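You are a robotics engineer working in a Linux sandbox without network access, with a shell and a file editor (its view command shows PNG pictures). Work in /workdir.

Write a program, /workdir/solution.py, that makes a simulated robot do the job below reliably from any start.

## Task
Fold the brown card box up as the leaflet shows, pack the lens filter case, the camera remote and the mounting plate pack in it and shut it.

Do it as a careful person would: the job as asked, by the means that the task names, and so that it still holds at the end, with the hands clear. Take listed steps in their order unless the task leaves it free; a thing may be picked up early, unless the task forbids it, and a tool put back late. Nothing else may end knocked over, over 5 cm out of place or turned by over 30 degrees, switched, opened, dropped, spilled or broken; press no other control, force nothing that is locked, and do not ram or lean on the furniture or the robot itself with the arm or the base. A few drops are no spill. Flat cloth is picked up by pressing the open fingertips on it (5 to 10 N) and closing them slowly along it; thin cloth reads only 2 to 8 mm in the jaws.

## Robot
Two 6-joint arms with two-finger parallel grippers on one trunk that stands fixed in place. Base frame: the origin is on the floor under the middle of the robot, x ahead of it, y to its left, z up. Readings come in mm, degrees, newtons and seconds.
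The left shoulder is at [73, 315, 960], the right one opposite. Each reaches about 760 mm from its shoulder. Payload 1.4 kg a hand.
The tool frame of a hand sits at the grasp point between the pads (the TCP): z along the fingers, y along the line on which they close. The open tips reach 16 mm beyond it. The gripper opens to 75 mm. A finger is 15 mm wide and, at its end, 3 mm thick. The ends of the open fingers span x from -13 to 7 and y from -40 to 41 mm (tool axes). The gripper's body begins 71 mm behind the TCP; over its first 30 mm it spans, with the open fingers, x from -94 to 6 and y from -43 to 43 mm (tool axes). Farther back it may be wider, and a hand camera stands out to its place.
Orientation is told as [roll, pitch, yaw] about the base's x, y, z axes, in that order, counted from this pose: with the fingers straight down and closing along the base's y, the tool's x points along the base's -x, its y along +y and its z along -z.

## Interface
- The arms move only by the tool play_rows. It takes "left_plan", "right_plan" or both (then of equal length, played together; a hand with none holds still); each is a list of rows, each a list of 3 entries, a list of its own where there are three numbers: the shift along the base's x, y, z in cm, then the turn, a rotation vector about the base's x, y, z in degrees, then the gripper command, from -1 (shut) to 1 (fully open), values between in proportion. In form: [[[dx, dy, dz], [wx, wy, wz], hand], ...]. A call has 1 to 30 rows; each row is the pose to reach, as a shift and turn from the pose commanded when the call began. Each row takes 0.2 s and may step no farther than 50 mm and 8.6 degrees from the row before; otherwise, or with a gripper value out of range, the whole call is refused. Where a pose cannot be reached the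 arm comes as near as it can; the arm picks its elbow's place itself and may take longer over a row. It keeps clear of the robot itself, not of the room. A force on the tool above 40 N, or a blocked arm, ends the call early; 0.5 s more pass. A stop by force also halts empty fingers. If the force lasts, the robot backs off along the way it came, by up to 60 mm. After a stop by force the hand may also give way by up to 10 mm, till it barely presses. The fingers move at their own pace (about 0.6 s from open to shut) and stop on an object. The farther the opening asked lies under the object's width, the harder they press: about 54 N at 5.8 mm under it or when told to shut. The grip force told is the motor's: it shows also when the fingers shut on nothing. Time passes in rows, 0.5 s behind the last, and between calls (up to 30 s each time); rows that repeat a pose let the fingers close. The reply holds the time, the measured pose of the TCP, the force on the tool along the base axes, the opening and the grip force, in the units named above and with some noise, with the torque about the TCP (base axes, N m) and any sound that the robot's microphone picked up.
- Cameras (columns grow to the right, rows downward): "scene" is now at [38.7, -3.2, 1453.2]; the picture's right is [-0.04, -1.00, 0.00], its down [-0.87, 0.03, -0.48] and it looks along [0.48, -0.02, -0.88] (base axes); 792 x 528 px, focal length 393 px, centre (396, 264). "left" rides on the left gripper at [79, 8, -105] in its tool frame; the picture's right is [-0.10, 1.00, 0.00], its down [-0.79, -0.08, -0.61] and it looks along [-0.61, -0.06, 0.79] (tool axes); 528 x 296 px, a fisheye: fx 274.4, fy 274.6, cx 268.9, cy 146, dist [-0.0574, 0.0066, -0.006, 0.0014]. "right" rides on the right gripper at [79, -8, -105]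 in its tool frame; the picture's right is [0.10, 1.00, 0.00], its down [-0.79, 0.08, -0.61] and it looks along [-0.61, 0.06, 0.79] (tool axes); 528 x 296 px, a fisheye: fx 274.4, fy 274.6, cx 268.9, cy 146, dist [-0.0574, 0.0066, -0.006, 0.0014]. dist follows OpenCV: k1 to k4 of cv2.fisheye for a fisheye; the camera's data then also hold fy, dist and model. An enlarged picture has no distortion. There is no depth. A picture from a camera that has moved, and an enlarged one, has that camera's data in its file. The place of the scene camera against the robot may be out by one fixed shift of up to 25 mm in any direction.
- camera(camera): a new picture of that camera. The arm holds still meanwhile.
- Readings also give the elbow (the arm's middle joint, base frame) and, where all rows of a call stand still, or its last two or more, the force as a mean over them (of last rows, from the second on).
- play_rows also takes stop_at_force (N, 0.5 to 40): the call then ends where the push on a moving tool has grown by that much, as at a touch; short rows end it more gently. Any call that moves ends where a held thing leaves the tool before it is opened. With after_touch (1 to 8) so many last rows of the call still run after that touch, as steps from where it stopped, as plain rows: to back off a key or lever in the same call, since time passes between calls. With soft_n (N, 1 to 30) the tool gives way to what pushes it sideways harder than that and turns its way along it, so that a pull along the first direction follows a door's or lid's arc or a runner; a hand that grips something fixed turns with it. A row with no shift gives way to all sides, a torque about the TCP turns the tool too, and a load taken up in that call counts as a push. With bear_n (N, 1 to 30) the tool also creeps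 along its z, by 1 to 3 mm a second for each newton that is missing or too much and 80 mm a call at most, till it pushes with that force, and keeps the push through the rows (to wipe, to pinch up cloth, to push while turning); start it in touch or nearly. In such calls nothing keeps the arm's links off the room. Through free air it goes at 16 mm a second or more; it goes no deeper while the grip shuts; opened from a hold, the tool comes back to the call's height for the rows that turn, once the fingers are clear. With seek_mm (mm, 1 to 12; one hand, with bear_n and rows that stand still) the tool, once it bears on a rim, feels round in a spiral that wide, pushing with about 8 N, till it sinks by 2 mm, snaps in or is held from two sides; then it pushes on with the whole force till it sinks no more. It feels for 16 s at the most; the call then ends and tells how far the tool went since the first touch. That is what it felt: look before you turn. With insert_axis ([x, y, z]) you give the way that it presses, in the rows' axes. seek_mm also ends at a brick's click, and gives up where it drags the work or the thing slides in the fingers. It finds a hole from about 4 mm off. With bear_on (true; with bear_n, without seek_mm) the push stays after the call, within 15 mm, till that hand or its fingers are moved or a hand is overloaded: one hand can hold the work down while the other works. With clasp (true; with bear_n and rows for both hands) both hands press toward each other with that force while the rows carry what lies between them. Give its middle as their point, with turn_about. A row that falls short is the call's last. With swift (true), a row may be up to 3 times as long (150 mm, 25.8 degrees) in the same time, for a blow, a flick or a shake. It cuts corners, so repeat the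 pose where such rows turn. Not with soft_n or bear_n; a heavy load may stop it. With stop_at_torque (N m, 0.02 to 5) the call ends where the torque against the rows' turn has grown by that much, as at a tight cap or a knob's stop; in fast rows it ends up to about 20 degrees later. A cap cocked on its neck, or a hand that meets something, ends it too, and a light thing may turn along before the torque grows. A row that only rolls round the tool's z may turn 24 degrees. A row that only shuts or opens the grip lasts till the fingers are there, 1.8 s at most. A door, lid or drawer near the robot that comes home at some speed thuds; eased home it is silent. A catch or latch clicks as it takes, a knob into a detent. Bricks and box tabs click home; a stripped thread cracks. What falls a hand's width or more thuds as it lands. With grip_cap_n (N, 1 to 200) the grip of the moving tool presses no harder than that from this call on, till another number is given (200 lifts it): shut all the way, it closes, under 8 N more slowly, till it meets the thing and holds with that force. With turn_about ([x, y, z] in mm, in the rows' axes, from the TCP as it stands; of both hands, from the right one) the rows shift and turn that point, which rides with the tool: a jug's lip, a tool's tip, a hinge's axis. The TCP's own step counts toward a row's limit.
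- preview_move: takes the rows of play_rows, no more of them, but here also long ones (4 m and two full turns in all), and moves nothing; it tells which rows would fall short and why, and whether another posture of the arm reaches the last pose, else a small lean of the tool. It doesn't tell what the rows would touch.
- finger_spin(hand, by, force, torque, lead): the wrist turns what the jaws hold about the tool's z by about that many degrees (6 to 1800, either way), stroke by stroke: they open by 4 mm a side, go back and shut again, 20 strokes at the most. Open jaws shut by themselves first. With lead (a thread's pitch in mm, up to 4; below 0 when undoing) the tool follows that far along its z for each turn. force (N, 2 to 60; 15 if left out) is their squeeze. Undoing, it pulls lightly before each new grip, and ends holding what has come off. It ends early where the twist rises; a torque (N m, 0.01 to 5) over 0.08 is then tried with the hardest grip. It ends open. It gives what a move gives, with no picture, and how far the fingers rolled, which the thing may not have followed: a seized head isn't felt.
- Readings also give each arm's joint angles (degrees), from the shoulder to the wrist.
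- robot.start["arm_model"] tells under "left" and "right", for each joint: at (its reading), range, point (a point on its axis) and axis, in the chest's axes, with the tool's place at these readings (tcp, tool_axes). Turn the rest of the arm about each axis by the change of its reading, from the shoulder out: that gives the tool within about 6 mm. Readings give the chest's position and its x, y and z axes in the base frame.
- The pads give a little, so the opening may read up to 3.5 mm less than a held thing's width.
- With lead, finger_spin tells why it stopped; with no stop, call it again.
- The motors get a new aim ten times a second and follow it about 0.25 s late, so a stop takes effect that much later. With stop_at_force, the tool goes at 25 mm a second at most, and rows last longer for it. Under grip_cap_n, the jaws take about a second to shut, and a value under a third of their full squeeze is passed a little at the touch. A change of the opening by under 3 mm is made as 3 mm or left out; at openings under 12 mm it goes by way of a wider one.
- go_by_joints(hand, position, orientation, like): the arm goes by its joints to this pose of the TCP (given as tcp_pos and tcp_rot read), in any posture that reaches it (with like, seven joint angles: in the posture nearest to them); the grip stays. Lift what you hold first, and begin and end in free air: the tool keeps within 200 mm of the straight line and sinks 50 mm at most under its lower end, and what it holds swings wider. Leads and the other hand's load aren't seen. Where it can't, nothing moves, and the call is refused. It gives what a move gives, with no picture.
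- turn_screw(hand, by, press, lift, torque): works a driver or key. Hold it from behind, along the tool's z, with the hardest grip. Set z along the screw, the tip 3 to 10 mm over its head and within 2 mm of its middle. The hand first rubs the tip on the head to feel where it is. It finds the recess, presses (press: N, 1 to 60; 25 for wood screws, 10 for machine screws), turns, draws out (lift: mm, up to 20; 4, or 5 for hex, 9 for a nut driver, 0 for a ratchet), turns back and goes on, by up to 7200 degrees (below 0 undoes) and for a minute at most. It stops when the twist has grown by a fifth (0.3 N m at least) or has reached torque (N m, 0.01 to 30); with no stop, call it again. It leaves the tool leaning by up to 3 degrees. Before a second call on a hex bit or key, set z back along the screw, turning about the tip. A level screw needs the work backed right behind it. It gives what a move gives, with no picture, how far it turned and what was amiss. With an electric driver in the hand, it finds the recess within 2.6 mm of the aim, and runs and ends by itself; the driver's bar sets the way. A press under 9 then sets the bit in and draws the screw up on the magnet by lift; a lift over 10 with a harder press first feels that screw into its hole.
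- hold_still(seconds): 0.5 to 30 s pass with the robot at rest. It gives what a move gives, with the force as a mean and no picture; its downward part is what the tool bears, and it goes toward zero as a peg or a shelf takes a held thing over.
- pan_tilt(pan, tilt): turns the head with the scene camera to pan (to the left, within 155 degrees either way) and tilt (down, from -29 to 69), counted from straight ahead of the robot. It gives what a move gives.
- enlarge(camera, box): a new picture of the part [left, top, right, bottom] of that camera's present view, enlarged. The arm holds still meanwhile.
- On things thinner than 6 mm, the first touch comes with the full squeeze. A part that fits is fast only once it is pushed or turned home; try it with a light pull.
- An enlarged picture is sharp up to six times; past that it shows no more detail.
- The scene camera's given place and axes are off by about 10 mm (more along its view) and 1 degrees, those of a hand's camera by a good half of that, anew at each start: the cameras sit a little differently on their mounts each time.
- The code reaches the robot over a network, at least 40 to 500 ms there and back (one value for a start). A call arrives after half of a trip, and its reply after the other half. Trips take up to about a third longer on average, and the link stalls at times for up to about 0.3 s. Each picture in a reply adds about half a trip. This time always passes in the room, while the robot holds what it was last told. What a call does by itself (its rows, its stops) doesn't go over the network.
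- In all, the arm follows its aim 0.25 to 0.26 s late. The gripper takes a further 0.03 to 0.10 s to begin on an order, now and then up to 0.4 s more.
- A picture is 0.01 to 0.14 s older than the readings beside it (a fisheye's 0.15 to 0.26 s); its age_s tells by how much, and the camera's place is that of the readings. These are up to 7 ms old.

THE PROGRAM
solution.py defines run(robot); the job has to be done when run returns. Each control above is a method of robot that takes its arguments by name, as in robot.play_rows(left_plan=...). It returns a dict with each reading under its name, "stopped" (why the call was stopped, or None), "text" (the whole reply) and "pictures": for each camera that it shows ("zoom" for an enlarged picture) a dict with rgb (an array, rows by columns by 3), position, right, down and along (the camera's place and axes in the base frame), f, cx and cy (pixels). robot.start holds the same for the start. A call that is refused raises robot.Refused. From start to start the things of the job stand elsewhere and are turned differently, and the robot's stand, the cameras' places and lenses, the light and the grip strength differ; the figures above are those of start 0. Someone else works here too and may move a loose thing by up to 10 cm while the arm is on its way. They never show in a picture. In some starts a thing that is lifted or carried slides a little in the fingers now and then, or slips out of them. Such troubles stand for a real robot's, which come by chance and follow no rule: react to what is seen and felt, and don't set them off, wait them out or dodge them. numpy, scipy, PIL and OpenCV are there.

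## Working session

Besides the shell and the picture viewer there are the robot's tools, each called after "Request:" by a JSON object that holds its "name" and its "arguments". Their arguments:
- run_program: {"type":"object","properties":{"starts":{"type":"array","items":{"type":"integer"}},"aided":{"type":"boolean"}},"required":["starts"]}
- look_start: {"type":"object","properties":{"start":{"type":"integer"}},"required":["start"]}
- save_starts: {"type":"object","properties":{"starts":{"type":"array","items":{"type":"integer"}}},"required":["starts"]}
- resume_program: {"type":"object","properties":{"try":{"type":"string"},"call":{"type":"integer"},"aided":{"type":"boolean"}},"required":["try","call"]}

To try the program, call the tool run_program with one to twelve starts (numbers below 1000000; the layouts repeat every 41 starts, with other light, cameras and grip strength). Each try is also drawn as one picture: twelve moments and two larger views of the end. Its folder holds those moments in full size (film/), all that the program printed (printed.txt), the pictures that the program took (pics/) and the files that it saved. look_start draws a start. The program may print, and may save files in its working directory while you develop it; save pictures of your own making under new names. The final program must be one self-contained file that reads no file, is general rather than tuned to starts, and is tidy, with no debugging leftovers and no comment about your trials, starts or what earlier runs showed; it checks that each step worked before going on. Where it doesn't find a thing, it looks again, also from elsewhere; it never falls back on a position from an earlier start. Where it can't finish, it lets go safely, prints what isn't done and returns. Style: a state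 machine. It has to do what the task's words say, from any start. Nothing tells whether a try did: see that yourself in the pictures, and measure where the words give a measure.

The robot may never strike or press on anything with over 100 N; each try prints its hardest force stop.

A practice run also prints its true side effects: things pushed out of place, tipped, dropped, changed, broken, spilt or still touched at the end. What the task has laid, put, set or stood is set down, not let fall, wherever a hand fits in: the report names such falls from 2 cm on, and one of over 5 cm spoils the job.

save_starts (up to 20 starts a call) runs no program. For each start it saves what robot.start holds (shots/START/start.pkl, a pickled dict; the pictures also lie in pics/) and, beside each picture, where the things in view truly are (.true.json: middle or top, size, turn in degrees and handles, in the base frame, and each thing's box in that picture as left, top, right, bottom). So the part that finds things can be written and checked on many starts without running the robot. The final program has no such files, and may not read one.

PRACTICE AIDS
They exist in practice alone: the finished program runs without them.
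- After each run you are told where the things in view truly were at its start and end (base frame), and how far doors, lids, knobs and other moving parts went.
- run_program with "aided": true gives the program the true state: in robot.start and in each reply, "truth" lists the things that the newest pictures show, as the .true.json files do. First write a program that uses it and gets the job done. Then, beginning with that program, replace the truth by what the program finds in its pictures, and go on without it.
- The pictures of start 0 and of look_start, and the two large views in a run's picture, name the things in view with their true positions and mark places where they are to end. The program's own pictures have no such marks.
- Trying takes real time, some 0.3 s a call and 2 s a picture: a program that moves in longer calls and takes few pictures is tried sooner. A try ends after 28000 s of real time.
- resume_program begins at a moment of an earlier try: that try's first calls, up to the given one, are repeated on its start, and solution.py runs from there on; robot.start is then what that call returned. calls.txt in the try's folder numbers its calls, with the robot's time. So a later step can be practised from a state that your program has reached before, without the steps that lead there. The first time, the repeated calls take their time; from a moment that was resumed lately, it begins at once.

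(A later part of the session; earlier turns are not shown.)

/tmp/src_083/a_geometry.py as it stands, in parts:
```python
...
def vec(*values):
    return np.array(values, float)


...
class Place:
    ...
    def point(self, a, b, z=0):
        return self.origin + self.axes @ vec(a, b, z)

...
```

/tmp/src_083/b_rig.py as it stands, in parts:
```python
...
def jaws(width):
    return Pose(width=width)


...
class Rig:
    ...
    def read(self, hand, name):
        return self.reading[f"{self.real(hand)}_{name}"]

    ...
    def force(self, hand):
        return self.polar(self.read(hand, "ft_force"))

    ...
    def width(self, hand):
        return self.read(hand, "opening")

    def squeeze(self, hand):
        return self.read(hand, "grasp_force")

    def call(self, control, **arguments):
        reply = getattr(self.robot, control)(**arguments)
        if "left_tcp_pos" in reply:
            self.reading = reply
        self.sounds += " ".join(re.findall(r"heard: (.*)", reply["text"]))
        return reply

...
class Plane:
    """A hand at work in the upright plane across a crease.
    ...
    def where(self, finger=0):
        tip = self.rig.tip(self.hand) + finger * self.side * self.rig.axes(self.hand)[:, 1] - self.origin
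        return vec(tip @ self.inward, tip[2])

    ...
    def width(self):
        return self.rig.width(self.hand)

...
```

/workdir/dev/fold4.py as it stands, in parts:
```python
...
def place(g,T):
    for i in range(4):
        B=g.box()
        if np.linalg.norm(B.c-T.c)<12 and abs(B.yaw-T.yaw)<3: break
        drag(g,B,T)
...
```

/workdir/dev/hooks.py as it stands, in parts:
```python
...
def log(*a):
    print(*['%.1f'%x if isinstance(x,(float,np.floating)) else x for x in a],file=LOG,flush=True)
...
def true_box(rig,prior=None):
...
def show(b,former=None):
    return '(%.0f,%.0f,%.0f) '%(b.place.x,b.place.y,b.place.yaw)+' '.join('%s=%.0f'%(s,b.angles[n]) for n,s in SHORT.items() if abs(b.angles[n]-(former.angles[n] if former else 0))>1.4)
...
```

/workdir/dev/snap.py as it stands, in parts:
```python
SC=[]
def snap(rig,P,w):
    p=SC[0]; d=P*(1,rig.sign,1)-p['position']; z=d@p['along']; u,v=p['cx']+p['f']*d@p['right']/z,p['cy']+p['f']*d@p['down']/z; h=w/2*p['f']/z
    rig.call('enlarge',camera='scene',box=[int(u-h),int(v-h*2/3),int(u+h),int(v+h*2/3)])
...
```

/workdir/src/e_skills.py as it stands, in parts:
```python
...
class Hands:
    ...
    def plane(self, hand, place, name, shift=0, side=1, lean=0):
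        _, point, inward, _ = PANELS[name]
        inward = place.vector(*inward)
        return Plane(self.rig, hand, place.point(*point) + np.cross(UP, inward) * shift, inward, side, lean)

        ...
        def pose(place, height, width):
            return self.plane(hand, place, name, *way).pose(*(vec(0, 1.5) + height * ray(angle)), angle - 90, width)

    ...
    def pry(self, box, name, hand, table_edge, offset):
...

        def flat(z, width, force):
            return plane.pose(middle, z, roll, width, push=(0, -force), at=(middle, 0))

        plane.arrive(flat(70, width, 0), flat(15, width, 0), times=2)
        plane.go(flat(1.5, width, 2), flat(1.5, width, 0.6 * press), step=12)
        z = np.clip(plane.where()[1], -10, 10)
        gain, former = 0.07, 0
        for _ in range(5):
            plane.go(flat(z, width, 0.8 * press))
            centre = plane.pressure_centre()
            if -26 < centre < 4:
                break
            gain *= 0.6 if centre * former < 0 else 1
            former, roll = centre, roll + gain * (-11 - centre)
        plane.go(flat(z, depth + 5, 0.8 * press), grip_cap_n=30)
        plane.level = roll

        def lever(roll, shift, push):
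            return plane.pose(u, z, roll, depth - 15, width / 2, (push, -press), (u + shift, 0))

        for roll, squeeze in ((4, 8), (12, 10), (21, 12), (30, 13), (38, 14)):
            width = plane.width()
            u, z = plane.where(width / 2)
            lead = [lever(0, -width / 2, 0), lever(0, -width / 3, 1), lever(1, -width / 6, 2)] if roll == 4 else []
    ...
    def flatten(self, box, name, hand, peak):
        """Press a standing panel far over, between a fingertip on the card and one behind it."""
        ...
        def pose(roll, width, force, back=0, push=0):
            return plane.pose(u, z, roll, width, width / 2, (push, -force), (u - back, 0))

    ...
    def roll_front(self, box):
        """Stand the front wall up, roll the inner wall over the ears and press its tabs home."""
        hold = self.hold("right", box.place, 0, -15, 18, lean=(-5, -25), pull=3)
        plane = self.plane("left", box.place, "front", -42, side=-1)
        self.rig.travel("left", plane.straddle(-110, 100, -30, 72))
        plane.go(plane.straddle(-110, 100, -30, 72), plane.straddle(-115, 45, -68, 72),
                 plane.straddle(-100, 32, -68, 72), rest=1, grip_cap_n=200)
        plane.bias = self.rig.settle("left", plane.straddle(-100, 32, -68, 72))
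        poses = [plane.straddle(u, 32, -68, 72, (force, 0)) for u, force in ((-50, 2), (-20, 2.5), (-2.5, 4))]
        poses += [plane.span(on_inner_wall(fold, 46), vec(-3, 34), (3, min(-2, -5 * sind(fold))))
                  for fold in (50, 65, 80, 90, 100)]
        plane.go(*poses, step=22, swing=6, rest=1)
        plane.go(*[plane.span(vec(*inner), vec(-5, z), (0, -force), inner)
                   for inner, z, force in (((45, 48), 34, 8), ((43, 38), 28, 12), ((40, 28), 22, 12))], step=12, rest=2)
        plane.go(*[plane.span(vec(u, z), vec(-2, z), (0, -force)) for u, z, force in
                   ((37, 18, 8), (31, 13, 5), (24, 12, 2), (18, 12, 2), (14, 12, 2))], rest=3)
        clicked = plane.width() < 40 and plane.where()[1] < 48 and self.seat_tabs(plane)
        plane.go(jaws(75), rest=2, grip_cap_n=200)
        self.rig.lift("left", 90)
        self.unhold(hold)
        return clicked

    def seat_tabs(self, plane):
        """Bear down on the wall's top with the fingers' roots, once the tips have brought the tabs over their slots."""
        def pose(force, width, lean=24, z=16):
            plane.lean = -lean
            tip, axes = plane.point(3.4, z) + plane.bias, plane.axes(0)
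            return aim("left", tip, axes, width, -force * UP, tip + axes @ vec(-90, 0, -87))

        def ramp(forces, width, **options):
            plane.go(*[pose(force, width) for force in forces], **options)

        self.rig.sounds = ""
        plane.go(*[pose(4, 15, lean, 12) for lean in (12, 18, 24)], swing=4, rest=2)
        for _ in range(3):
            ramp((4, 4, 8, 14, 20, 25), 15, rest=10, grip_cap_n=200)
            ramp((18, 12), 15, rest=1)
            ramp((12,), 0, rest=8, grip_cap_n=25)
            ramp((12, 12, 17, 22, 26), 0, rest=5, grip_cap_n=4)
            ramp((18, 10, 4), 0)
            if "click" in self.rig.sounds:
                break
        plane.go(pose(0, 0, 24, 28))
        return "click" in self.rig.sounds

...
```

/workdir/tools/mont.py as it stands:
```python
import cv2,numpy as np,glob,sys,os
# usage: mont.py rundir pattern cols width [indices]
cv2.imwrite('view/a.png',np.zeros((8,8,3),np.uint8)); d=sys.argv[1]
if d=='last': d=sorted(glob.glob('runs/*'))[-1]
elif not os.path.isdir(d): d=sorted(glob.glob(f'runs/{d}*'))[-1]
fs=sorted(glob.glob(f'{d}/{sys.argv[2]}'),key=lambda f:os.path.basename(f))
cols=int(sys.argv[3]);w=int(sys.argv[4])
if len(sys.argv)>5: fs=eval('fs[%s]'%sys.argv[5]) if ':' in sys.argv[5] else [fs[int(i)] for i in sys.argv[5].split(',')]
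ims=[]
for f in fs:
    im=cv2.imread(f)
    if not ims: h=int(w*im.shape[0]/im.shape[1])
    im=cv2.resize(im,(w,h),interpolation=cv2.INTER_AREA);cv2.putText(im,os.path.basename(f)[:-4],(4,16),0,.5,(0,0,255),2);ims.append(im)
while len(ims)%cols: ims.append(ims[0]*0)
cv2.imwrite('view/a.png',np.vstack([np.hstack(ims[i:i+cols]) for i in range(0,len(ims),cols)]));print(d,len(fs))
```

```bash
cd /workdir; tools/L 14 | grep -v items | sed 's/  */ /g; s/\[[-0-9]*, [-0-9, ]*\]//g; s/ r \[.*(/ (/'
```

```text
runs/092_start14
243 flatten near left 153 [0 1 10 c11]
 253 (394,139,9) n=82
256 flatten near left 158 [28 1 10 c12]
 266 (402,139,8) 
269 flatten far left 153 [-0 -1 0 c18]
 279 (398,138,9) f=80
282 flatten far left 158 [-0 -1 0 c17]
 292 (394,136,9) 
298 turn_ear near front ear
306 turn_ear far front ear
314 turn_ear far back ear
322 turn_ear near back ear
 334 (388,139,10) nf=88 ff=90 fb=87 nb=86
337 pry inner left 192.0 0 [-16 -1 0 c9]
 353 (389,136,10) f=80 c3=10
356 pry inner left 192.0 0 [-16 -1 0 c9]
 370 (387,139,9) c3=18
373 lift_front -> True
 389 (388,135,9) c1=44 c3=48
394 travel 1302 l [-81.5 362.7 240.9] 29.6 [-0.6 0.9 -1. ]  (401,138,9) f=82 ff=88 c3=45
396 move 1303 l [-81.5 362.8 241. ] 29.6 [ 0.4 -0.5 -1.3]  (401,138,9) f=82 ff=88 c3=45
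398 move 1305 l [-81.4 362.8 241.1] 29.6 [ 0.5 -0.3 -0.9]  (401,138,9) f=82 ff=88 c3=45
400 travel 1512 l [-38.3 173.2 119.9] 29.6 [1.7 1.2 0.5]  (401,138,9) f=82 ff=88 c3=45
402 move 1513 l [-41.3 181. 67.2] 71.6 [-1. 0.1 0.4]  (401,138,9) f=82 ff=88 c3=45
404 move 431 l [-42.4 177.8 64.7] 71.6 [ 0.5 1.3 -0.4]  (401,138,9) f=82 ff=88 c3=45
406 move 1519 l [-42.1 66.9 42. ] 54.6 [0.4 2.5 1.4]  (401,138,9) f=82 nf=94 ff=94 c1=91 c2=10 c3=95
408 move 1520 l [-42.6 70.3 28.7] 46.0 [-1.2 -0.1 12.9]  (401,138,9) f=83 nf=91 c1=90 c2=17 c3=112
410 move 1522 l [-42.2 79.6 24.9] 25.2 [ 0.7 1.2 13.3]  (401,138,9) n=86 f=86 nf=90 c1=90 c2=39 c3=116
 ! 411 g go stopped in row 10 (left hand): the held thing left the tool
413 move 1541 l [-44.5 87.6 28. ] 15.3 [-5.4 1. 13.5]  (401,139,8) n=88 f=88 nf=90 c1=90 c2=48 c3=120
415 move 1538 l [-48.1 88.7 22.9] 15.5 [-0.9 0. 27.3]  (402,139,9) n=88 f=88 nf=90 c1=90 c2=62 c3=107
417 move 1538 l [-45.1 87.8 25.7] 15.3 [-3. -0.6 19. ]  (402,139,9) n=88 f=88 nf=90 c1=90 c2=72 c3=99
419 move 1538 l [-45. 87.9 25.8] 12.0 [-3.5 -0. 19. ]  (404,138,10) n=88 f=88 nf=90 c1=90 c2=70 c3=105
421 move 1538 l [-48.4 88.4 22.1] 12.4 [-1.5 -0.4 28.3]  (404,138,10) n=88 f=88 nf=90 c1=90 c2=70 c3=105
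423 move 1538 l [-44.7 87. 26.8] 12.4 [ 0.4 -1.4 11.6]  (404,138,10) n=88 f=88 nf=90 c1=90 c2=70 c3=105
425 move 1538 l [-46.8 87.2 22.6] 15.5 [ 0.1 -0. 28. ]  (405,138,10) n=88 f=88 nf=90 c1=89 c2=75 c3=96
427 move 1538 l [-43.9 86.1 24.8] 15.5 [-0.9 -0.1 19. ]  (405,138,10) n=88 f=88 nf=90 c1=89 c2=75 c3=96
429 move 1538 l [-43.9 85.9 24.8] 13.9 [-3.7 0. 17.7]  (406,138,10) n=88 f=88 nf=90 c1=89 c2=73 c3=99
431 move 1538 l [-47.8 86.7 20.8] 14.3 [ 0.1 -0.2 28.6]  (406,138,10) n=88 f=88 nf=90 c1=89 c2=73 c3=99
433 move 1538 l [-44. 85.8 26.3] 14.3 [-2.2 -0.3 12.2]  (406,138,10) n=88 f=88 nf=90 c1=89 c2=73 c3=99
435 move 1538 l [-46.2 86. 21.1] 15.3 [-1.6 -0.3 28.5]  (406,138,10) n=88 f=88 nf=90 c1=89 c2=75 c3=97
437 move 1538 l [-43.3 85.2 24.7] 15.3 [-2.7 0.2 18.4]  (407,138,10) n=88 f=88 nf=90 c1=89 c2=75 c3=97
439 move 1538 l [-43.1 85.2 24.7] 14.1 [-3.7 -0.4 18.1]  (407,138,11) n=88 f=88 nf=90 c1=89 c2=74 c3=98
441 move 1538 l [-46.8 86. 20.4] 14.5 [-2.5 -0.8 28.7]  (407,138,11) n=88 f=88 nf=90 c1=89 c2=74 c3=98
443 move 1538 l [-43.3 85. 26.3] 14.5 [-2.2 -0.3 12.1]  (407,138,11) n=88 f=88 nf=90 c1=89 c2=74 c3=98
445 move 1550 l [-42.9 84.8 27.7] 14.5 [ 1.1 -0.8 2.7]  (407,138,11) n=88 f=88 nf=90 c1=89 c2=73 c3=99
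447 move 1525 l [-43. 85.4 28.2] 75.0 [-0.2 0.5 1.3]  (408,137,11) n=87 f=87 nf=89 c1=88 c2=56 c3=84
449 move 435 l [-44.4 85.9 112.3] 75.0 [ 2.2 -0.5 -0.7]  (408,138,11) f=84 ff=87 c1=51 c2=42 c3=69
451 move 1311 l [-44.1 85.8 112.2] 75.0 [-0.2 -1.2 -0.1]  (408,138,11) f=84 ff=87 c1=51 c2=42 c3=69
392 roll_front -> False
453 travel 373 l [-77.5 362.2 243. ] 75.0 [ 0.9 -0.2 -0.6]  (408,138,11) f=84 ff=87 c1=51 c2=42 c3=69
455 travel 373 l [-78.5 362.4 243. ] 75.0 [ 0.4 0.7 -0.1]  (408,138,11) f=84 ff=87 c1=51 c2=42 c3=69 nw=0
 456 (393,135,11) n=86 nf=94 c1=56 c2=20 c3=87 | true n:82 f:84 nf:86 c1:51 c3:69 POS [-3.3 0. ] -0.3
461 travel 2262 l [-78.8 362.8 243. ] 75.0 [2.1 0.9 0.8]  (408,138,11) f=84 ff=87 c1=51 c2=42 c3=69
462 travel 1302 l [-75. 366.2 243. ] 75.0 [2.1 0.8 0.8]  (408,138,11) n=82 f=84 nf=86 ff=87 c1=51 c2=42 c3=69
464 move 2262 l [-78.8 362.7 243. ] 75.0 [-0. 0.5 0.5]  (408,138,11) f=84 ff=87 c1=51 c2=42 c3=69
465 move 1303 l [-75. 366.1 243. ] 75.0 [-0. 0.5 0.5]  (408,138,11) n=82 f=84 nf=86 ff=87 c1=51 c2=42 c3=69
467 move 2262 l [-78.8 362.7 243. ] 75.0 [ 0.9 -0.2 0.2]  (408,138,11) f=84 ff=87 c1=51 c2=42 c3=69
468 move 1305 l [-75. 366.1 243. ] 75.0 [ 0.9 -0.3 0.2]  (408,138,11) n=82 f=84 nf=86 ff=87 c1=51 c2=42 c3=69
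470 travel 2262 l [-37.6 170.1 119.4] 75.0 [2. 1.2 0.8]  (408,138,11) f=84 ff=87 c1=51 c2=42 c3=69
471 travel 1512 l [-38.5 172.6 119.4] 75.0 [2. 1.1 0.8]  (408,138,11) n=82 f=84 nf=86 ff=87 c1=51 c2=42 c3=69
473 move 2262 l [-40.1 177.5 66.4] 71.8 [0.3 0.7 0.5]  (408,138,11) f=84 ff=87 c1=51 c2=42 c3=69
474 move 1513 l [-40.9 180.1 66.4] 71.8 [0.3 0.7 0.5]  (408,138,11) n=82 f=84 nf=86 ff=87 c1=51 c2=42 c3=69
476 move 2262 l [-41.9 174.1 64.6] 71.8 [-0.6 -0. 2.3]  (408,138,11) f=84 ff=87 c1=51 c2=42 c3=69
477 move 431 l [-42.8 176.8 64.6] 71.8 [-0.6 0. 2.3]  (408,138,11) n=82 f=84 nf=86 ff=87 c1=51 c2=42 c3=69
 ! 478 g g stopped in row 16 (left hand): the held thing left the tool
480 move 2262 l [-39.4 65.1 41.5] 55.4 [-1.9 3. 2.7]  (408,137,11) n=88 f=84 nf=113 c1=88 c2=33 c3=74
481 move 1519 l [-43. 67.7 41.5] 55.4 [-1.9 3.1 2.7]  (408,137,11) n=88 f=84 nf=113 c1=88 c2=33 c3=74
483 move 2262 l [-39.3 66.7 39.4] 45.8 [-0.3 3.1 21.5]  (408,137,11) n=92 f=84 nf=111 ff=96 c1=91 c2=28 c3=89
484 move 1520 l [-42.8 69.2 39.4] 45.8 [-0.2 3.1 21.5]  (408,137,11) n=92 f=84 nf=111 ff=96 c1=91 c2=28 c3=89
 ! 485 g g stopped in row 7 (left hand): the held thing left the tool
487 move 2262 l [-43.8 82. 7. ] 15.1 [0.2 0.4 0.1]  (410,135,10) n=88 f=88 nf=90 c1=90 c2=58 c3=115
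488 move 1522 l [-47. 84.7 7. ] 15.1 [0.2 0.4 0.1]  (410,135,10) n=88 f=88 nf=90 c1=90 c2=58 c3=115
490 move 2262 l [-47.7 85.8 27.9] 15.1 [-5.3 0.3 12. ]  (412,139,9) n=88 f=88 nf=90 c1=90 c2=72 c3=99
491 move 1541 l [-50.7 88.5 27.9] 15.1 [-5.3 0.4 12. ]  (412,139,9) n=88 f=88 nf=90 c1=90 c2=72 c3=99
493 move 2262 l [-49.7 86. 25.5] 15.1 [-2.4 0.3 28.7]  (412,139,9) n=88 f=88 nf=90 c1=89 c2=75 c3=96
494 move 1538 l [-52.7 88.8 25.5] 15.1 [-2.4 0.3 28.7]  (412,139,9) n=88 f=88 nf=90 c1=89 c2=75 c3=96
496 move 2262 l [-48.7 85.6 28.1] 15.1 [-3.1 0.1 16.6]  (412,139,9) n=88 f=88 nf=90 c1=89 c2=75 c3=96
497 move 1538 l [-51.7 88.4 28.1] 15.1 [-3.1 0.2 16.6]  (412,139,9) n=88 f=88 nf=90 c1=89 c2=75 c3=96
499 move 2262 l [-48.1 84.4 28.5] 12.0 [-4.9 -0.4 17.4]  (414,137,10) n=88 f=88 nf=90 c1=90 c2=71 c3=104
500 move 1538 l [-51.2 87.2 28.5] 12.0 [-4.9 -0.3 17.4]  (414,137,10) n=88 f=88 nf=90 c1=90 c2=71 c3=104
502 move 2262 l [-50.6 84.7 24.9] 12.2 [-3.6 0.3 28. ]  (415,137,11) n=88 f=88 nf=90 c1=90 c2=71 c3=104
503 move 1538 l [-53.6 87.6 24.9] 12.2 [-3.6 0.4 28. ]  (415,137,11) n=88 f=88 nf=90 c1=90 c2=71 c3=104
505 move 2262 l [-47.7 83.8 29.8] 12.2 [-2.8 0.3 10.5]  (415,137,11) n=88 f=88 nf=90 c1=90 c2=71 c3=104
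506 move 1538 l [-50.8 86.6 29.8] 12.2 [-2.8 0.3 10.5]  (415,137,11) n=88 f=88 nf=90 c1=90 c2=70 c3=104
508 move 2262 l [-48.5 84.4 25.4] 15.1 [-2.5 -0.5 26.2]  (415,138,10) n=88 f=88 nf=90 c1=89 c2=76 c3=95
509 move 1538 l [-51.6 87.2 25.4] 15.1 [-2.5 -0.4 26.2]  (415,138,10) n=88 f=88 nf=90 c1=89 c2=76 c3=95
511 move 2262 l [-47.1 83.8 27.9] 15.1 [-4. 0.5 16.1]  (415,138,10) n=88 f=88 nf=90 c1=89 c2=76 c3=95
512 move 1538 l [-50.2 86.6 27.9] 15.1 [-3.9 0.6 16.1]  (415,138,10) n=88 f=88 nf=90 c1=89 c2=76 c3=95
514 move 2262 l [-46.6 83.4 27.8] 13.4 [-2.9 -1. 17. ]  (416,137,11) n=88 f=88 nf=90 c1=89 c2=74 c3=98
515 move 1538 l [-49.7 86.2 27.8] 13.4 [-2.9 -1. 17. ]  (416,137,11) n=88 f=88 nf=90 c1=89 c2=74 c3=98
517 move 2262 l [-49.4 84. 25.2] 13.9 [ 0.1 -1. 28.6]  (416,137,11) n=88 f=88 nf=90 c1=89 c2=74 c3=99
518 move 1538 l [-52.5 86.8 25.2] 13.9 [ 0.1 -1. 28.6]  (416,137,11) n=88 f=88 nf=90 c1=89 c2=74 c3=99
520 move 2262 l [-47. 83.3 29.6] 13.9 [-4. 0. 7.9]  (416,137,11) n=88 f=88 nf=90 c1=89 c2=73 c3=99
521 move 1538 l [-50.1 86.1 29.6] 13.9 [-4. 0.1 7.9]  (416,137,11) n=88 f=88 nf=90 c1=89 c2=73 c3=99
523 move 2262 l [-48.1 82.6 25.6] 15.3 [-1.1 -1.1 27.8]  (418,137,11) n=88 f=88 nf=90 c1=89 c2=76 c3=94
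524 move 1538 l [-51.3 85.4 25.6] 15.3 [-1.1 -1.1 27.8]  (418,137,11) n=88 f=88 nf=90 c1=89 c2=76 c3=94
526 move 2262 l [-45.9 81.8 27.4] 15.3 [-3.3 -1. 17.1]  (418,137,11) n=88 f=88 nf=90 c1=89 c2=76 c3=94
527 move 1538 l [-49.1 84.5 27.4] 15.3 [-3.3 -0.9 17.1]  (418,137,11) n=88 f=88 nf=90 c1=89 c2=76 c3=94
529 move 2262 l [-45.7 81.4 27.4] 13.9 [-2. -0.9 17.3]  (419,136,11) n=88 f=88 nf=90 c1=89 c2=74 c3=98
530 move 1538 l [-48.9 84.1 27.4] 13.9 [-2. -0.8 17.3]  (419,136,11) n=88 f=88 nf=90 c1=89 c2=74 c3=98
532 move 2262 l [-48.7 82.1 24.1] 14.3 [-2.2 -0.9 28.3]  (419,136,12) n=88 f=88 nf=90 c1=89 c2=74 c3=98
533 move 1538 l [-51.8 84.9 24.1] 14.3 [-2.2 -0.8 28.3]  (419,137,12) n=88 f=88 nf=90 c1=89 c2=74 c3=98
535 move 2262 l [-45.7 81.4 29.1] 14.3 [-2.1 -0.6 9.9]  (419,137,12) n=88 f=88 nf=90 c1=89 c2=74 c3=98
536 move 1538 l [-48.8 84.2 29.1] 14.3 [-2.1 -0.5 9.9]  (419,137,12) n=88 f=88 nf=90 c1=89 c2=74 c3=98
538 move 2262 l [-45.9 81.5 30.3] 13.7 [-1.7 -0.9 2.9]  (419,136,12) n=88 f=88 nf=90 c1=89 c2=72 c3=100
539 move 1550 l [-49.1 84.3 30.3] 13.7 [-1.7 -0.9 2.9]  (419,136,12) n=88 f=88 nf=90 c1=89 c2=72 c3=100
541 move 2262 l [-42.8 82.5 31. ] 75.0 [-0.9 -0.8 0.9]  (419,136,10) n=86 f=86 nf=89 c1=87 c2=53 c3=83
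542 move 1525 l [-45.9 85.2 31. ] 75.0 [-1. -0.7 0.9]  (419,136,10) f=86 nf=89 c1=87 c2=53 c3=83
544 move 2262 l [-45.1 82.4 117.5] 75.0 [-1.4 0.4 -0.6]  (418,139,10) f=84 ff=87 c1=52 c2=43 c3=68
545 move 435 l [-48.3 85.1 117.5] 75.0 [-1.4 0.5 -0.6]  (418,139,10) n=82 f=84 nf=87 ff=87 c1=52 c2=43 c3=68
547 move 2262 l [-45. 82.7 117.4] 75.0 [-0.3 -0.4 0.1]  (418,139,10) f=84 ff=87 c1=52 c2=43 c3=68
548 move 1311 l [-48.1 85.4 117.4] 75.0 [-0.3 -0.4 0.1]  (418,139,10) n=82 f=84 nf=87 ff=87 c1=52 c2=43 c3=68
459 roll_front -> False
550 travel 2262 l [-77.6 362.5 243.4] 75.0 [1.4 1. 0.7]  (418,139,10) f=84 ff=87 c1=52 c2=43 c3=68
551 travel 373 l [-73.8 365.9 243.4] 75.0 [1.4 1. 0.7]  (418,139,10) n=82 f=84 nf=87 ff=87 c1=52 c2=43 c3=68
553 travel 2262 l [-79.5 362. 243.5] 75.0 [ 0.6 -0.3 0.2]  (418,139,10) f=84 ff=87 c1=52 c2=43 c3=68
554 travel 373 l [-75.7 365.5 243.5] 75.0 [ 0.6 -0.3 0.2]  (418,139,10) n=82 f=84 nf=87 ff=87 c1=52 c2=43 c3=68
 555 (404,137,10) n=84 nf=98 c2=36 c3=71 | true nf:87 c1:52 POS [-2.3 0.9] 0.2
560 travel 2262 l [-79.8 362.2 243.5] 75.0 [0.5 0.5 0.6]  (418,139,10) f=84 ff=87 c1=52 c2=43 c3=68
561 travel 2262 l [-76. 365.7 243.5] 75.0 [0.5 0.5 0.6]  (418,139,10) n=82 f=84 nf=87 ff=87 c1=52 c2=43 c3=68
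562 travel 1302 l [-90.4 364.9 243.5] 75.0 [0.5 0.5 0.6]  (418,139,10) n=82 f=84 nf=87 ff=87 c1=52 c2=43 c3=68
564 move 2262 l [-79.7 362.1 243.5] 75.0 [-0.1 0.5 0.5]  (418,139,10) f=84 ff=87 c1=52 c2=43 c3=68
565 move 2262 l [-75.9 365.6 243.5] 75.0 [-0.1 0.5 0.5]  (418,139,10) n=82 f=84 nf=87 ff=87 c1=52 c2=43 c3=68
566 move 1303 l [-90.3 364.8 243.5] 75.0 [-0.1 0.5 0.5]  (418,139,10) n=82 f=84 nf=87 ff=87 c1=52 c2=43 c3=68
568 move 2262 l [-79.8 362.1 243.5] 75.0 [ 1.1 0.6 -1.1]  (418,139,10) f=84 ff=87 c1=52 c2=43 c3=68
569 move 2262 l [-76. 365.6 243.5] 75.0 [ 1.1 0.6 -1.1]  (418,139,10) n=82 f=84 nf=87 ff=87 c1=52 c2=43 c3=68
570 move 1305 l [-90.4 364.8 243.5] 75.0 [ 1.1 0.6 -1.1]  (418,139,10) n=82 f=84 nf=87 ff=87 c1=52 c2=43 c3=68
572 travel 2262 l [-25.5 171.4 119. ] 75.0 [-2. -0.7 0.8]  (418,139,10) f=84 ff=87 c1=52 c2=43 c3=68
573 travel 2262 l [-26.5 173.6 119. ] 75.0 [-2.1 -0.6 0.8]  (418,139,10) n=82 f=84 nf=87 ff=87 c1=52 c2=43 c3=68
574 travel 1512 l [-39. 173.2 119. ] 75.0 [-2. -0.7 0.8]  (418,139,10) n=82 f=84 nf=87 ff=87 c1=52 c2=43 c3=68
576 move 2262 l [-28.1 178.6 66.1] 71.8 [-0.1 -1.1 1.4]  (418,139,10) f=84 ff=87 c1=52 c2=43 c3=68
577 move 2262 l [-28.9 180.8 66.1] 71.8 [-0.1 -1.1 1.4]  (418,139,10) n=82 f=84 nf=87 ff=87 c1=52 c2=43 c3=68
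578 move 1513 l [-41.5 180.5 66.1] 71.8 [-0.1 -1.1 1.4]  (418,139,10) n=82 f=84 nf=87 ff=87 c1=52 c2=43 c3=68
580 move 2262 l [-29. 175.6 64.9] 71.8 [ 0.4 -0.3 0.8]  (418,139,10) f=84 ff=87 c1=52 c2=43 c3=68
581 move 2262 l [-29.8 177.9 64.9] 71.8 [ 0.4 -0.3 0.8]  (418,139,10) n=82 f=84 nf=87 ff=87 c1=52 c2=43 c3=68
582 move 431 l [-42.5 177.5 64.9] 71.8 [ 0.4 -0.3 0.8]  (418,139,10) n=82 f=84 nf=87 ff=87 c1=52 c2=43 c3=68
584 move 2262 l [-27.1 65.3 41.2] 56.1 [0.2 1.5 0.8]  (418,139,10) n=88 f=84 nf=115 c1=89 c2=36 c3=70
585 move 2262 l [-30.7 67.6 41.2] 56.1 [0.3 1.5 0.8]  (418,139,10) n=88 f=84 nf=115 c1=89 c2=36 c3=70
586 move 1519 l [-42.2 67.2 41.2] 56.1 [0.3 1.5 0.8]  (418,139,10) n=88 f=84 nf=115 c1=89 c3=70
588 move 2262 l [-26.9 66.7 43.7] 46.8 [-1.1 3.5 23.1]  (418,139,10) n=90 f=84 nf=116 ff=99 c1=91 c2=31 c3=78
589 move 2262 l [-30.4 69. 43.7] 46.8 [-1. 3.5 23.1]  (418,139,10) n=91 f=84 nf=116 ff=99 c1=91 c2=31 c3=79
590 move 1520 l [-42. 68.6 43.7] 46.8 [-1. 3.5 23.1]  (418,139,10) n=91 f=84 nf=116 ff=98 c1=91 c2=31 c3=79
 ! 591 g g stopped in row 8 (left hand): the held thing left the tool
593 move 2262 l [-30.7 83.4 11.9] 16.0 [1.1 1. 2.6]  (418,139,10) n=88 f=88 nf=90 c1=90 c2=58 c3=114
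594 move 2262 l [-33.9 85.8 11.9] 16.0 [1.1 1. 2.6]  (418,139,10) n=88 f=88 nf=90 c1=90 c2=58 c3=114
595 move 1522 l [-45.6 85.4 11.9] 16.0 [1.1 1. 2.6]  (418,139,10) n=88 f=88 nf=90 c1=90 c2=58 c3=114
597 move 2262 l [-31.8 85.4 27.3] 15.3 [-3.1 1.7 9.9]  (423,138,9) n=88 f=88 nf=90 c1=90 c2=73 c3=106
598 move 2262 l [-34.8 87.8 27.3] 15.3 [-3. 1.8 9.9]  (423,138,9) n=88 f=88 nf=90 c1=90 c2=73 c3=106
599 move 1541 l [-46.6 87.3 27.3] 15.3 [-3. 1.8 9.9]  (423,138,9) n=88 f=88 nf=90 c1=90 c2=73 c3=106
 ! 600 g g heard: click, click
601 move 2262 l [-33.6 84.4 22.6] 15.5 [-0.5 -0.9 24.9]  (424,138,9) n=89 f=89 nf=90 c1=90 c2=85 c3=94
602 move 2262 l [-36.7 86.8 22.6] 15.5 [-0.5 -0.9 24.9]  (424,138,9) n=89 f=89 nf=90 c1=90 c2=85 c3=94
603 move 1538 l [-48.5 86.4 22.6] 15.5 [-0.5 -0.9 24.9]  (424,138,9) n=89 f=89 nf=90 c1=90 c2=85 c3=94
605 move 2262 l [-31.9 83.8 25.1] 15.5 [-3.4 0.5 15.1]  (424,138,9) n=89 f=89 nf=90 c1=90 c2=86 c3=93
606 move 2262 l [-35. 86.2 25.1] 15.5 [-3.3 0.6 15.1]  (424,138,9) n=89 f=89 nf=90 c1=90 c2=86 c3=93
607 move 1538 l [-46.8 85.7 25.1] 15.5 [-3.3 0.6 15.1]  (424,138,9) n=89 f=89 nf=90 c1=90 c2=86 c3=93
609 move 2262 l [-31.2 83.2 25.1] 9.2 [-2.9 -0.5 14.6]  (428,136,11) n=89 f=89 nf=90 c1=90 c2=86 c3=94 c4=-2
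610 move 2262 l [-34.3 85.5 25.1] 9.2 [-2.9 -0.5 14.6]  (428,136,11) n=89 f=89 nf=90 c1=90 c2=86 c3=94 c4=-2
611 move 1538 l [-46.1 85.1 25.1] 9.2 [-2.9 -0.5 14.6]  (428,136,11) n=89 f=89 nf=90 c1=90 c2=86 c3=94 c4=-2
613 move 2262 l [-33.1 83.5 22. ] 9.2 [-0.1 -0.6 27.2]  (428,136,11) n=89 f=89 nf=90 c1=90 c2=86 c3=94
614 move 2262 l [-36.2 85.9 22. ] 9.2 [-0.1 -0.6 27.2]  (428,136,11) n=89 f=89 nf=90 c1=90 c2=86 c3=94
615 move 1538 l [-47.9 85.5 22. ] 9.2 [-0.1 -0.6 27.2]  (428,136,11) n=89 f=89 nf=90 c1=90 c2=86 c3=94
617 move 2262 l [-31.3 82.6 25.7] 9.2 [-3. -1. 9.4]  (428,136,11) n=89 f=89 nf=90 c1=90 c2=86 c3=94
618 move 2262 l [-34.4 85. 25.7] 9.2 [-3. -1. 9.4]  (428,136,11) n=89 f=89 nf=90 c1=90 c2=86 c3=94
619 move 1538 l [-46.2 84.6 25.7] 9.2 [-3. -1. 9.4]  (428,136,11) n=89 f=89 nf=90 c1=90 c2=86 c3=94
621 move 2262 l [-29.7 82.7 27.5] 9.0 [ 3.9 -0.4 -0.3]  (429,137,10) n=89 f=89 nf=90 c1=90 c2=86 c3=94
622 move 2262 l [-32.9 85.1 27.5] 9.0 [ 3.9 -0.5 -0.3]  (429,137,10) n=89 f=89 nf=90 c1=90 c2=86 c3=94
623 move 1550 l [-44.6 84.7 27.5] 9.0 [ 3.9 -0.5 -0.3]  (429,137,10) n=89 f=89 nf=90 c1=90 c2=86 c3=94
625 move 2262 l [-28.3 83.6 26.7] 75.0 [-0.1 -0.5 0. ]  (429,137,10) n=89 f=89 nf=90 c1=90 c2=85 c3=94
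626 move 2262 l [-31.4 85.9 26.7] 75.0 [-0.1 -0.5 0. ]  (429,137,10) n=89 f=89 nf=90 c1=90 c2=85 c3=94
627 move 1525 l [-43.2 85.5 26.7] 75.0 [-0.1 -0.5 0. ]  (429,137,10) n=89 f=89 nf=90 c1=90 c2=85 c3=94
629 move 2262 l [-29.5 83.9 113.3] 75.0 [-0.3 -1.6 -0.8]  (429,137,10) n=89 f=89 nf=90 c1=90 c2=85 c3=94
630 move 2262 l [-32.6 86.2 113.3] 75.0 [-0.3 -1.6 -0.8]  (429,137,10) n=89 f=89 nf=90 c1=90 c2=85 c3=94
631 move 435 l [-44.3 85.8 113.3] 75.0 [-0.3 -1.6 -0.8]  (429,137,10) n=89 f=89 nf=90 c1=90 c2=85 c3=94
633 move 2262 l [-29.5 83.8 113.3] 75.0 [ 0.3 0.6 -0.1]  (429,137,10) n=89 f=89 nf=90 c1=90 c2=85 c3=94
634 move 2262 l [-32.6 86.1 113.3] 75.0 [ 0.3 0.6 -0.1]  (429,137,10) n=89 f=89 nf=90 c1=90 c2=85 c3=94
635 move 1311 l [-44.4 85.7 113.3] 75.0 [ 0.3 0.6 -0.1]  (429,137,10) n=89 f=89 nf=90 c1=90 c2=85 c3=94
558 roll_front -> True
637 travel 2262 l [-76.5 362.1 242.7] 75.0 [ 1.9 -0.5 -0.1]  (429,137,10) n=89 f=89 nf=90 c1=90 c2=85 c3=94
638 travel 2262 l [-72.8 365.5 242.7] 75.0 [ 1.9 -0.6 -0.1]  (429,137,10) n=89 f=89 nf=90 c1=90 c2=85 c3=94
639 travel 373 l [-87.2 364.7 242.7] 75.0 [ 1.9 -0.5 -0.1]  (429,137,10) n=89 f=89 nf=90 c1=90 c2=85 c3=94
641 travel 2262 l [-78.7 363. 242.4] 75.0 [1.1 0.3 0.6]  (429,137,10) n=89 f=89 nf=90 c1=90 c2=85 c3=94
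642 travel 2262 l [-74.9 366.5 242.4] 75.0 [1.1 0.3 0.6]  (429,137,10) n=89 f=89 nf=90 c1=90 c2=85 c3=94
643 travel 373 l [-89.3 365.6 242.4] 75.0 [1.1 0.3 0.6]  (429,137,10) n=89 f=89 nf=90 c1=90 c2=85 c3=94
 644 (415,134,10) f=88 | true nf:90
end 644 clock 736.3 (429,137,10) n=89 f=89 nf=90 ff=90 fb=86 nb=86 c1=90 c2=85 c3=94 case [251.6 4.4] z0 t0 remote [ 7.4 335.8] z0 t0 pack [ 87.4 -615.5] z0 t0
```

```bash
cd /workdir && python3 - <<'E'
p='src/e_skills.py'; s=open(p).read()
a=s.index('        for _ in range(3):\n            ramp('); b=s.index('        plane.go(pose(0, 0, 24, 28))')
s=s[:a]+'''        for _ in range(5):
            ramp((4, 8, 14, 20, 25), 15, rest=8)
            ramp((18, 10, 3), 15, rest=1)
            if "click" in self.rig.sounds:
                break
            ramp((3,), 0, rest=4)
            ramp((10, 17, 22, 26), 0, rest=2)
            ramp((26,), 15, rest=3)
'''+s[b:]
s=s.replace('plane.go(pose(0, 0, 24, 28))','plane.go(pose(0, 15, 24, 28))').replace("plane.go(jaws(75), rest=2, grip_cap_n=200)","plane.go(jaws(75), rest=2)")
s=s.replace('''"""Bear down on the wall's top with the fingers' roots, once the tips have brought the tabs over their slots."""''','''"""Bear down on the wall's top with the fingers' roots. The tips squeeze the tabs over their slots, then let go."""''')
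open(p,'w').write(s)
E
cat > dev/x1.py <<'E'
def experiment(job):
    rig=job.rig; B=job.box
    SC.append(rig.call('camera',camera='scene')['pictures']['scene'])
    go=Plane.go
    def g(self,*poses,**k):
        r=go(self,*poses,**k)
        snap(rig,B.place.point(0,0,20),420); w=self.width(); T=true_box(rig,B); a=T.angles
        log(NCALL[0],sys._getframe(1).f_lineno,'out',self.where(-w/2),'in',self.where(w/2),'w',w,'cmd',poses[-1].width,'sq',rig.squeeze('left'),'F',vec(rig.force('left')@self.inward,rig.force('left')[2]),show(T),TRUTH['box']['tilt'])
        return r
    Plane.go=g
    job.hands.flatten(B,'near','left',155)
    job.hands.flatten(B,'far','left',155)
E
tools/resume.py 083_start14 233 sides dev/snap.py dev/x1.py
```

```text
(no output)
```

Request:
{"name": "resume_program", "arguments": {"try": "083_start14", "call": 233, "aided": true}}

```text
start 14: the program ran to its end; ended at 304 s after 30 calls; force stops 2, the hardest at 40 N; side effects: none; picture: runs/093_start14/film.png
truly, at the start (base frame, mm): brown card box middle [355.0, 134.0, 741.0], turned -170.0 degrees; lens filter case middle [676.0, 185.0, 748.0], turned 150.0 degrees; brown card box inside top [356.0, 132.0, 743.0], turned -170.0 degrees; camera remote middle [378.0, 469.0, 748.0], turned -31.0 degrees; mounting plate pack middle [622.0, -454.0, 748.0], turned -9.0 degrees; brown card box right back ear middle [257.0, -4.0, 741.0], turned to 0.0 degrees (shut 90.0, open 0.0); brown card box front wall middle [334.0, 253.0, 741.0], turned to -0.0 degrees (shut 90.0, open 0.0); brown card box right lid wing middle [290.0, -123.0, 741.0], turned to 0.0 degrees (shut 90.0, open 0.0); brown card box wall top middle [328.0, 285.0, 741.0], turned to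 -0.0 degrees (shut 90.0, open 0.0); brown card box back wall middle [377.0, 14.0, 741.0], turned to -0.0 degrees (shut 90.0, open 0.0); brown card box inner wall middle [322.0, 317.0, 741.0], turned to -0.0 degrees (shut 90.0, open 0.0); brown card box right front ear middle [215.0, 228.0, 741.0], turned to -0.0 degrees (shut 90.0, open 0.0); brown card box lid middle [397.0, -100.0, 741.0], turned to 0.0 degrees (shut 90.0, open 0.0); brown card box left front ear middle [453.0, 271.0, 741.0], turned to -0.0 degrees (shut 90.0, open 0.0); brown card box right side middle [236.0, 112.0, 741.0], turned to 0.0 degrees (shut 90.0, open 0.0); brown card box left side middle [474.0, 155.0, 741.0], turned to 0.0 degrees (shut 90.0, open 0.0)
truly, at the end (base frame, mm): brown card box middle [397.0, 140.0, 741.0], turned -169.0 degrees; lens filter case middle [676.0, 185.0, 748.0], turned 150.0 degrees; brown card box inside top [397.0, 138.0, 743.0], turned -169.0 degrees; camera remote middle [378.0, 469.0, 748.0], turned -31.0 degrees; mounting plate pack middle [622.0, -454.0, 748.0], turned -9.0 degrees; brown card box left side middle [489.0, 158.0, 771.0], turned to 84.3 degrees (shut 90.0, open 0.0); brown card box left back ear middle [512.0, 43.0, 771.0], turned to 0.2 degrees (shut 90.0, open 0.0); brown card box left front ear middle [466.0, 273.0, 771.0], turned to 0.3 degrees (shut 90.0, open 0.0); brown card box back wall middle [420.0, 21.0, 742.0], turned to 0.0 degrees (shut 90.0, open 0.0); brown card box front wall middle [373.0, 259.0, 742.0], turned to 0.3 degrees (shut 90.0, open 0.0); brown card box right side middle [303.0, 121.0, 771.0], turned to 81.5 degrees (shut 90.0, open 0.0); brown card box wall top middle [367.0, 291.0, 742.0], turned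 to -0.0 degrees (shut 90.0, open 0.0); brown card box right back ear middle [326.0, 5.0, 771.0], turned to -0.2 degrees (shut 90.0, open 0.0); brown card box right front ear middle [280.0, 236.0, 771.0], turned to -0.2 degrees (shut 90.0, open 0.0); brown card box inner wall middle [360.0, 323.0, 742.0], turned to -0.1 degrees (shut 90.0, open 0.0); brown card box left lid wing middle [552.0, -75.0, 742.0], turned to 0.3 degrees (shut 90.0, open 0.0)
truly, parts that move: brown card box right back ear turns from 90 (shut) to 0 (open) degrees: 0 at the start, -7.3 to 0 on the way, -0.2 at the end; brown card box front wall turns from 90 (shut) to 0 (open) degrees: -0 at the start, -0 to 0.3 on the way, 0.3 at the end; brown card box right lid wing turns from 90 (shut) to 0 (open) degrees: 0 at the start, 0 to 0.2 on the way, 0.2 at the end; brown card box wall top turns from 90 (shut) to 0 (open) degrees: -0 at the start, -0 to -0 on the way, -0 at the end; brown card box back wall turns from 90 (shut) to 0 (open) degrees: -0 at the start, -0 to 0.3 on the way, 0 at the end; brown card box inner wall turns from 90 (shut) to 0 (open) degrees: -0 at the start, -0.1 to -0 on the way, -0.1 at the end; brown card box right front ear turns from 90 (shut) to 0 (open) degrees: -0 at the start, -7.3 to -0 on the way, -0.2 at the end; brown card box lid turns from 90 (shut) to 0 (open) degrees: 0 at the start, -0.1 to 0 on the way, -0 at the end
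```

```bash
cd /workdir; tools/L 14 | sed 's/  */ /g'; python3 tools/mont.py last 'pics/*zoom*.png' 3 500 -9,-8,-7,-4,-3,-2
```

```text
runs/093_start14
240 496 out [-16.3 76.9] in [58.7 76.9] w 75.0 cmd 75 sq 0.0 F [0.7 0.2] (399,141,11) n=79 f=79 fw=2 0
 ! 242 go g stopped in row 6 (left hand): the force on the tool passed its limit at 40 N (the readings are from after the stop)
243 1432 out [-21.9 8.4] in [53. 4.4] w 75.0 cmd 75 sq 0.0 F [-0.7 1. ] (399,141,11) n=79 f=79 fw=2 0
245 1440 out [26.9 17.3] in [54.2 0.9] w 31.9 cmd 31.8 sq 1.3 F [-8. 14.2] (403,142,10) n=136 f=79 nf=-4 nb=-4 nw=2 fw=2 0
247 1442 out [26.5 15.7] in [49.1 1.5] w 26.7 cmd 25.8 sq 4.8 F [-3. 15.1] (403,142,10) n=138 f=79 nf=-6 nb=-6 nw=2 fw=2 0
250 1445 out [-37.1 81.8] in [37.4 81.1] w 74.5 cmd 75 sq 0.0 F [-0. -1.1] (404,142,10) n=82 f=79 fw=2 0
237 flatten near left 155 [0 1 10 c11]
253 496 out [-18.8 78.5] in [55.7 78.4] w 74.5 cmd 75 sq 0.1 F [0.8 1. ] (404,142,10) n=82 f=79 nw=2 0
 ! 255 go g stopped in row 6 (left hand): the force on the tool passed its limit at 40 N (the readings are from after the stop)
256 1432 out [-18.4 5.7] in [56. 2.1] w 74.5 cmd 75 sq 0.0 F [-1.9 0.7] (403,142,10) n=82 f=79 nw=2 0
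258 1440 out [30.2 16.8] in [60.8 -1.3] w 35.5 cmd 34.7 sq 4.1 F [-4.9 14.5] (401,141,11) n=82 f=139 ff=-9 fb=-9 nw=2 fw=2 0
260 1442 out [30.6 16.6] in [56.3 2.2] w 29.4 cmd 28.7 sq 4.7 F [-2.5 12.4] (397,140,11) n=82 f=141 ff=-11 fb=-11 nw=2 fw=2 0
263 1445 out [-25.8 80.7] in [49.2 81.1] w 75.0 cmd 75 sq 0.1 F [ 4.2 -1.4] (397,140,11) n=82 f=84 nw=2 0
250 flatten far left 155 [-0 -1 0 c16]
end 263 clock 303.6 (397,140,11) n=82 f=84 case [282.5 -9.1] z0 t0 remote [ 44.1 326.6] z0 t0 pack [ 107.5 -626. ] z0 t0
runs/093_start14 6
```

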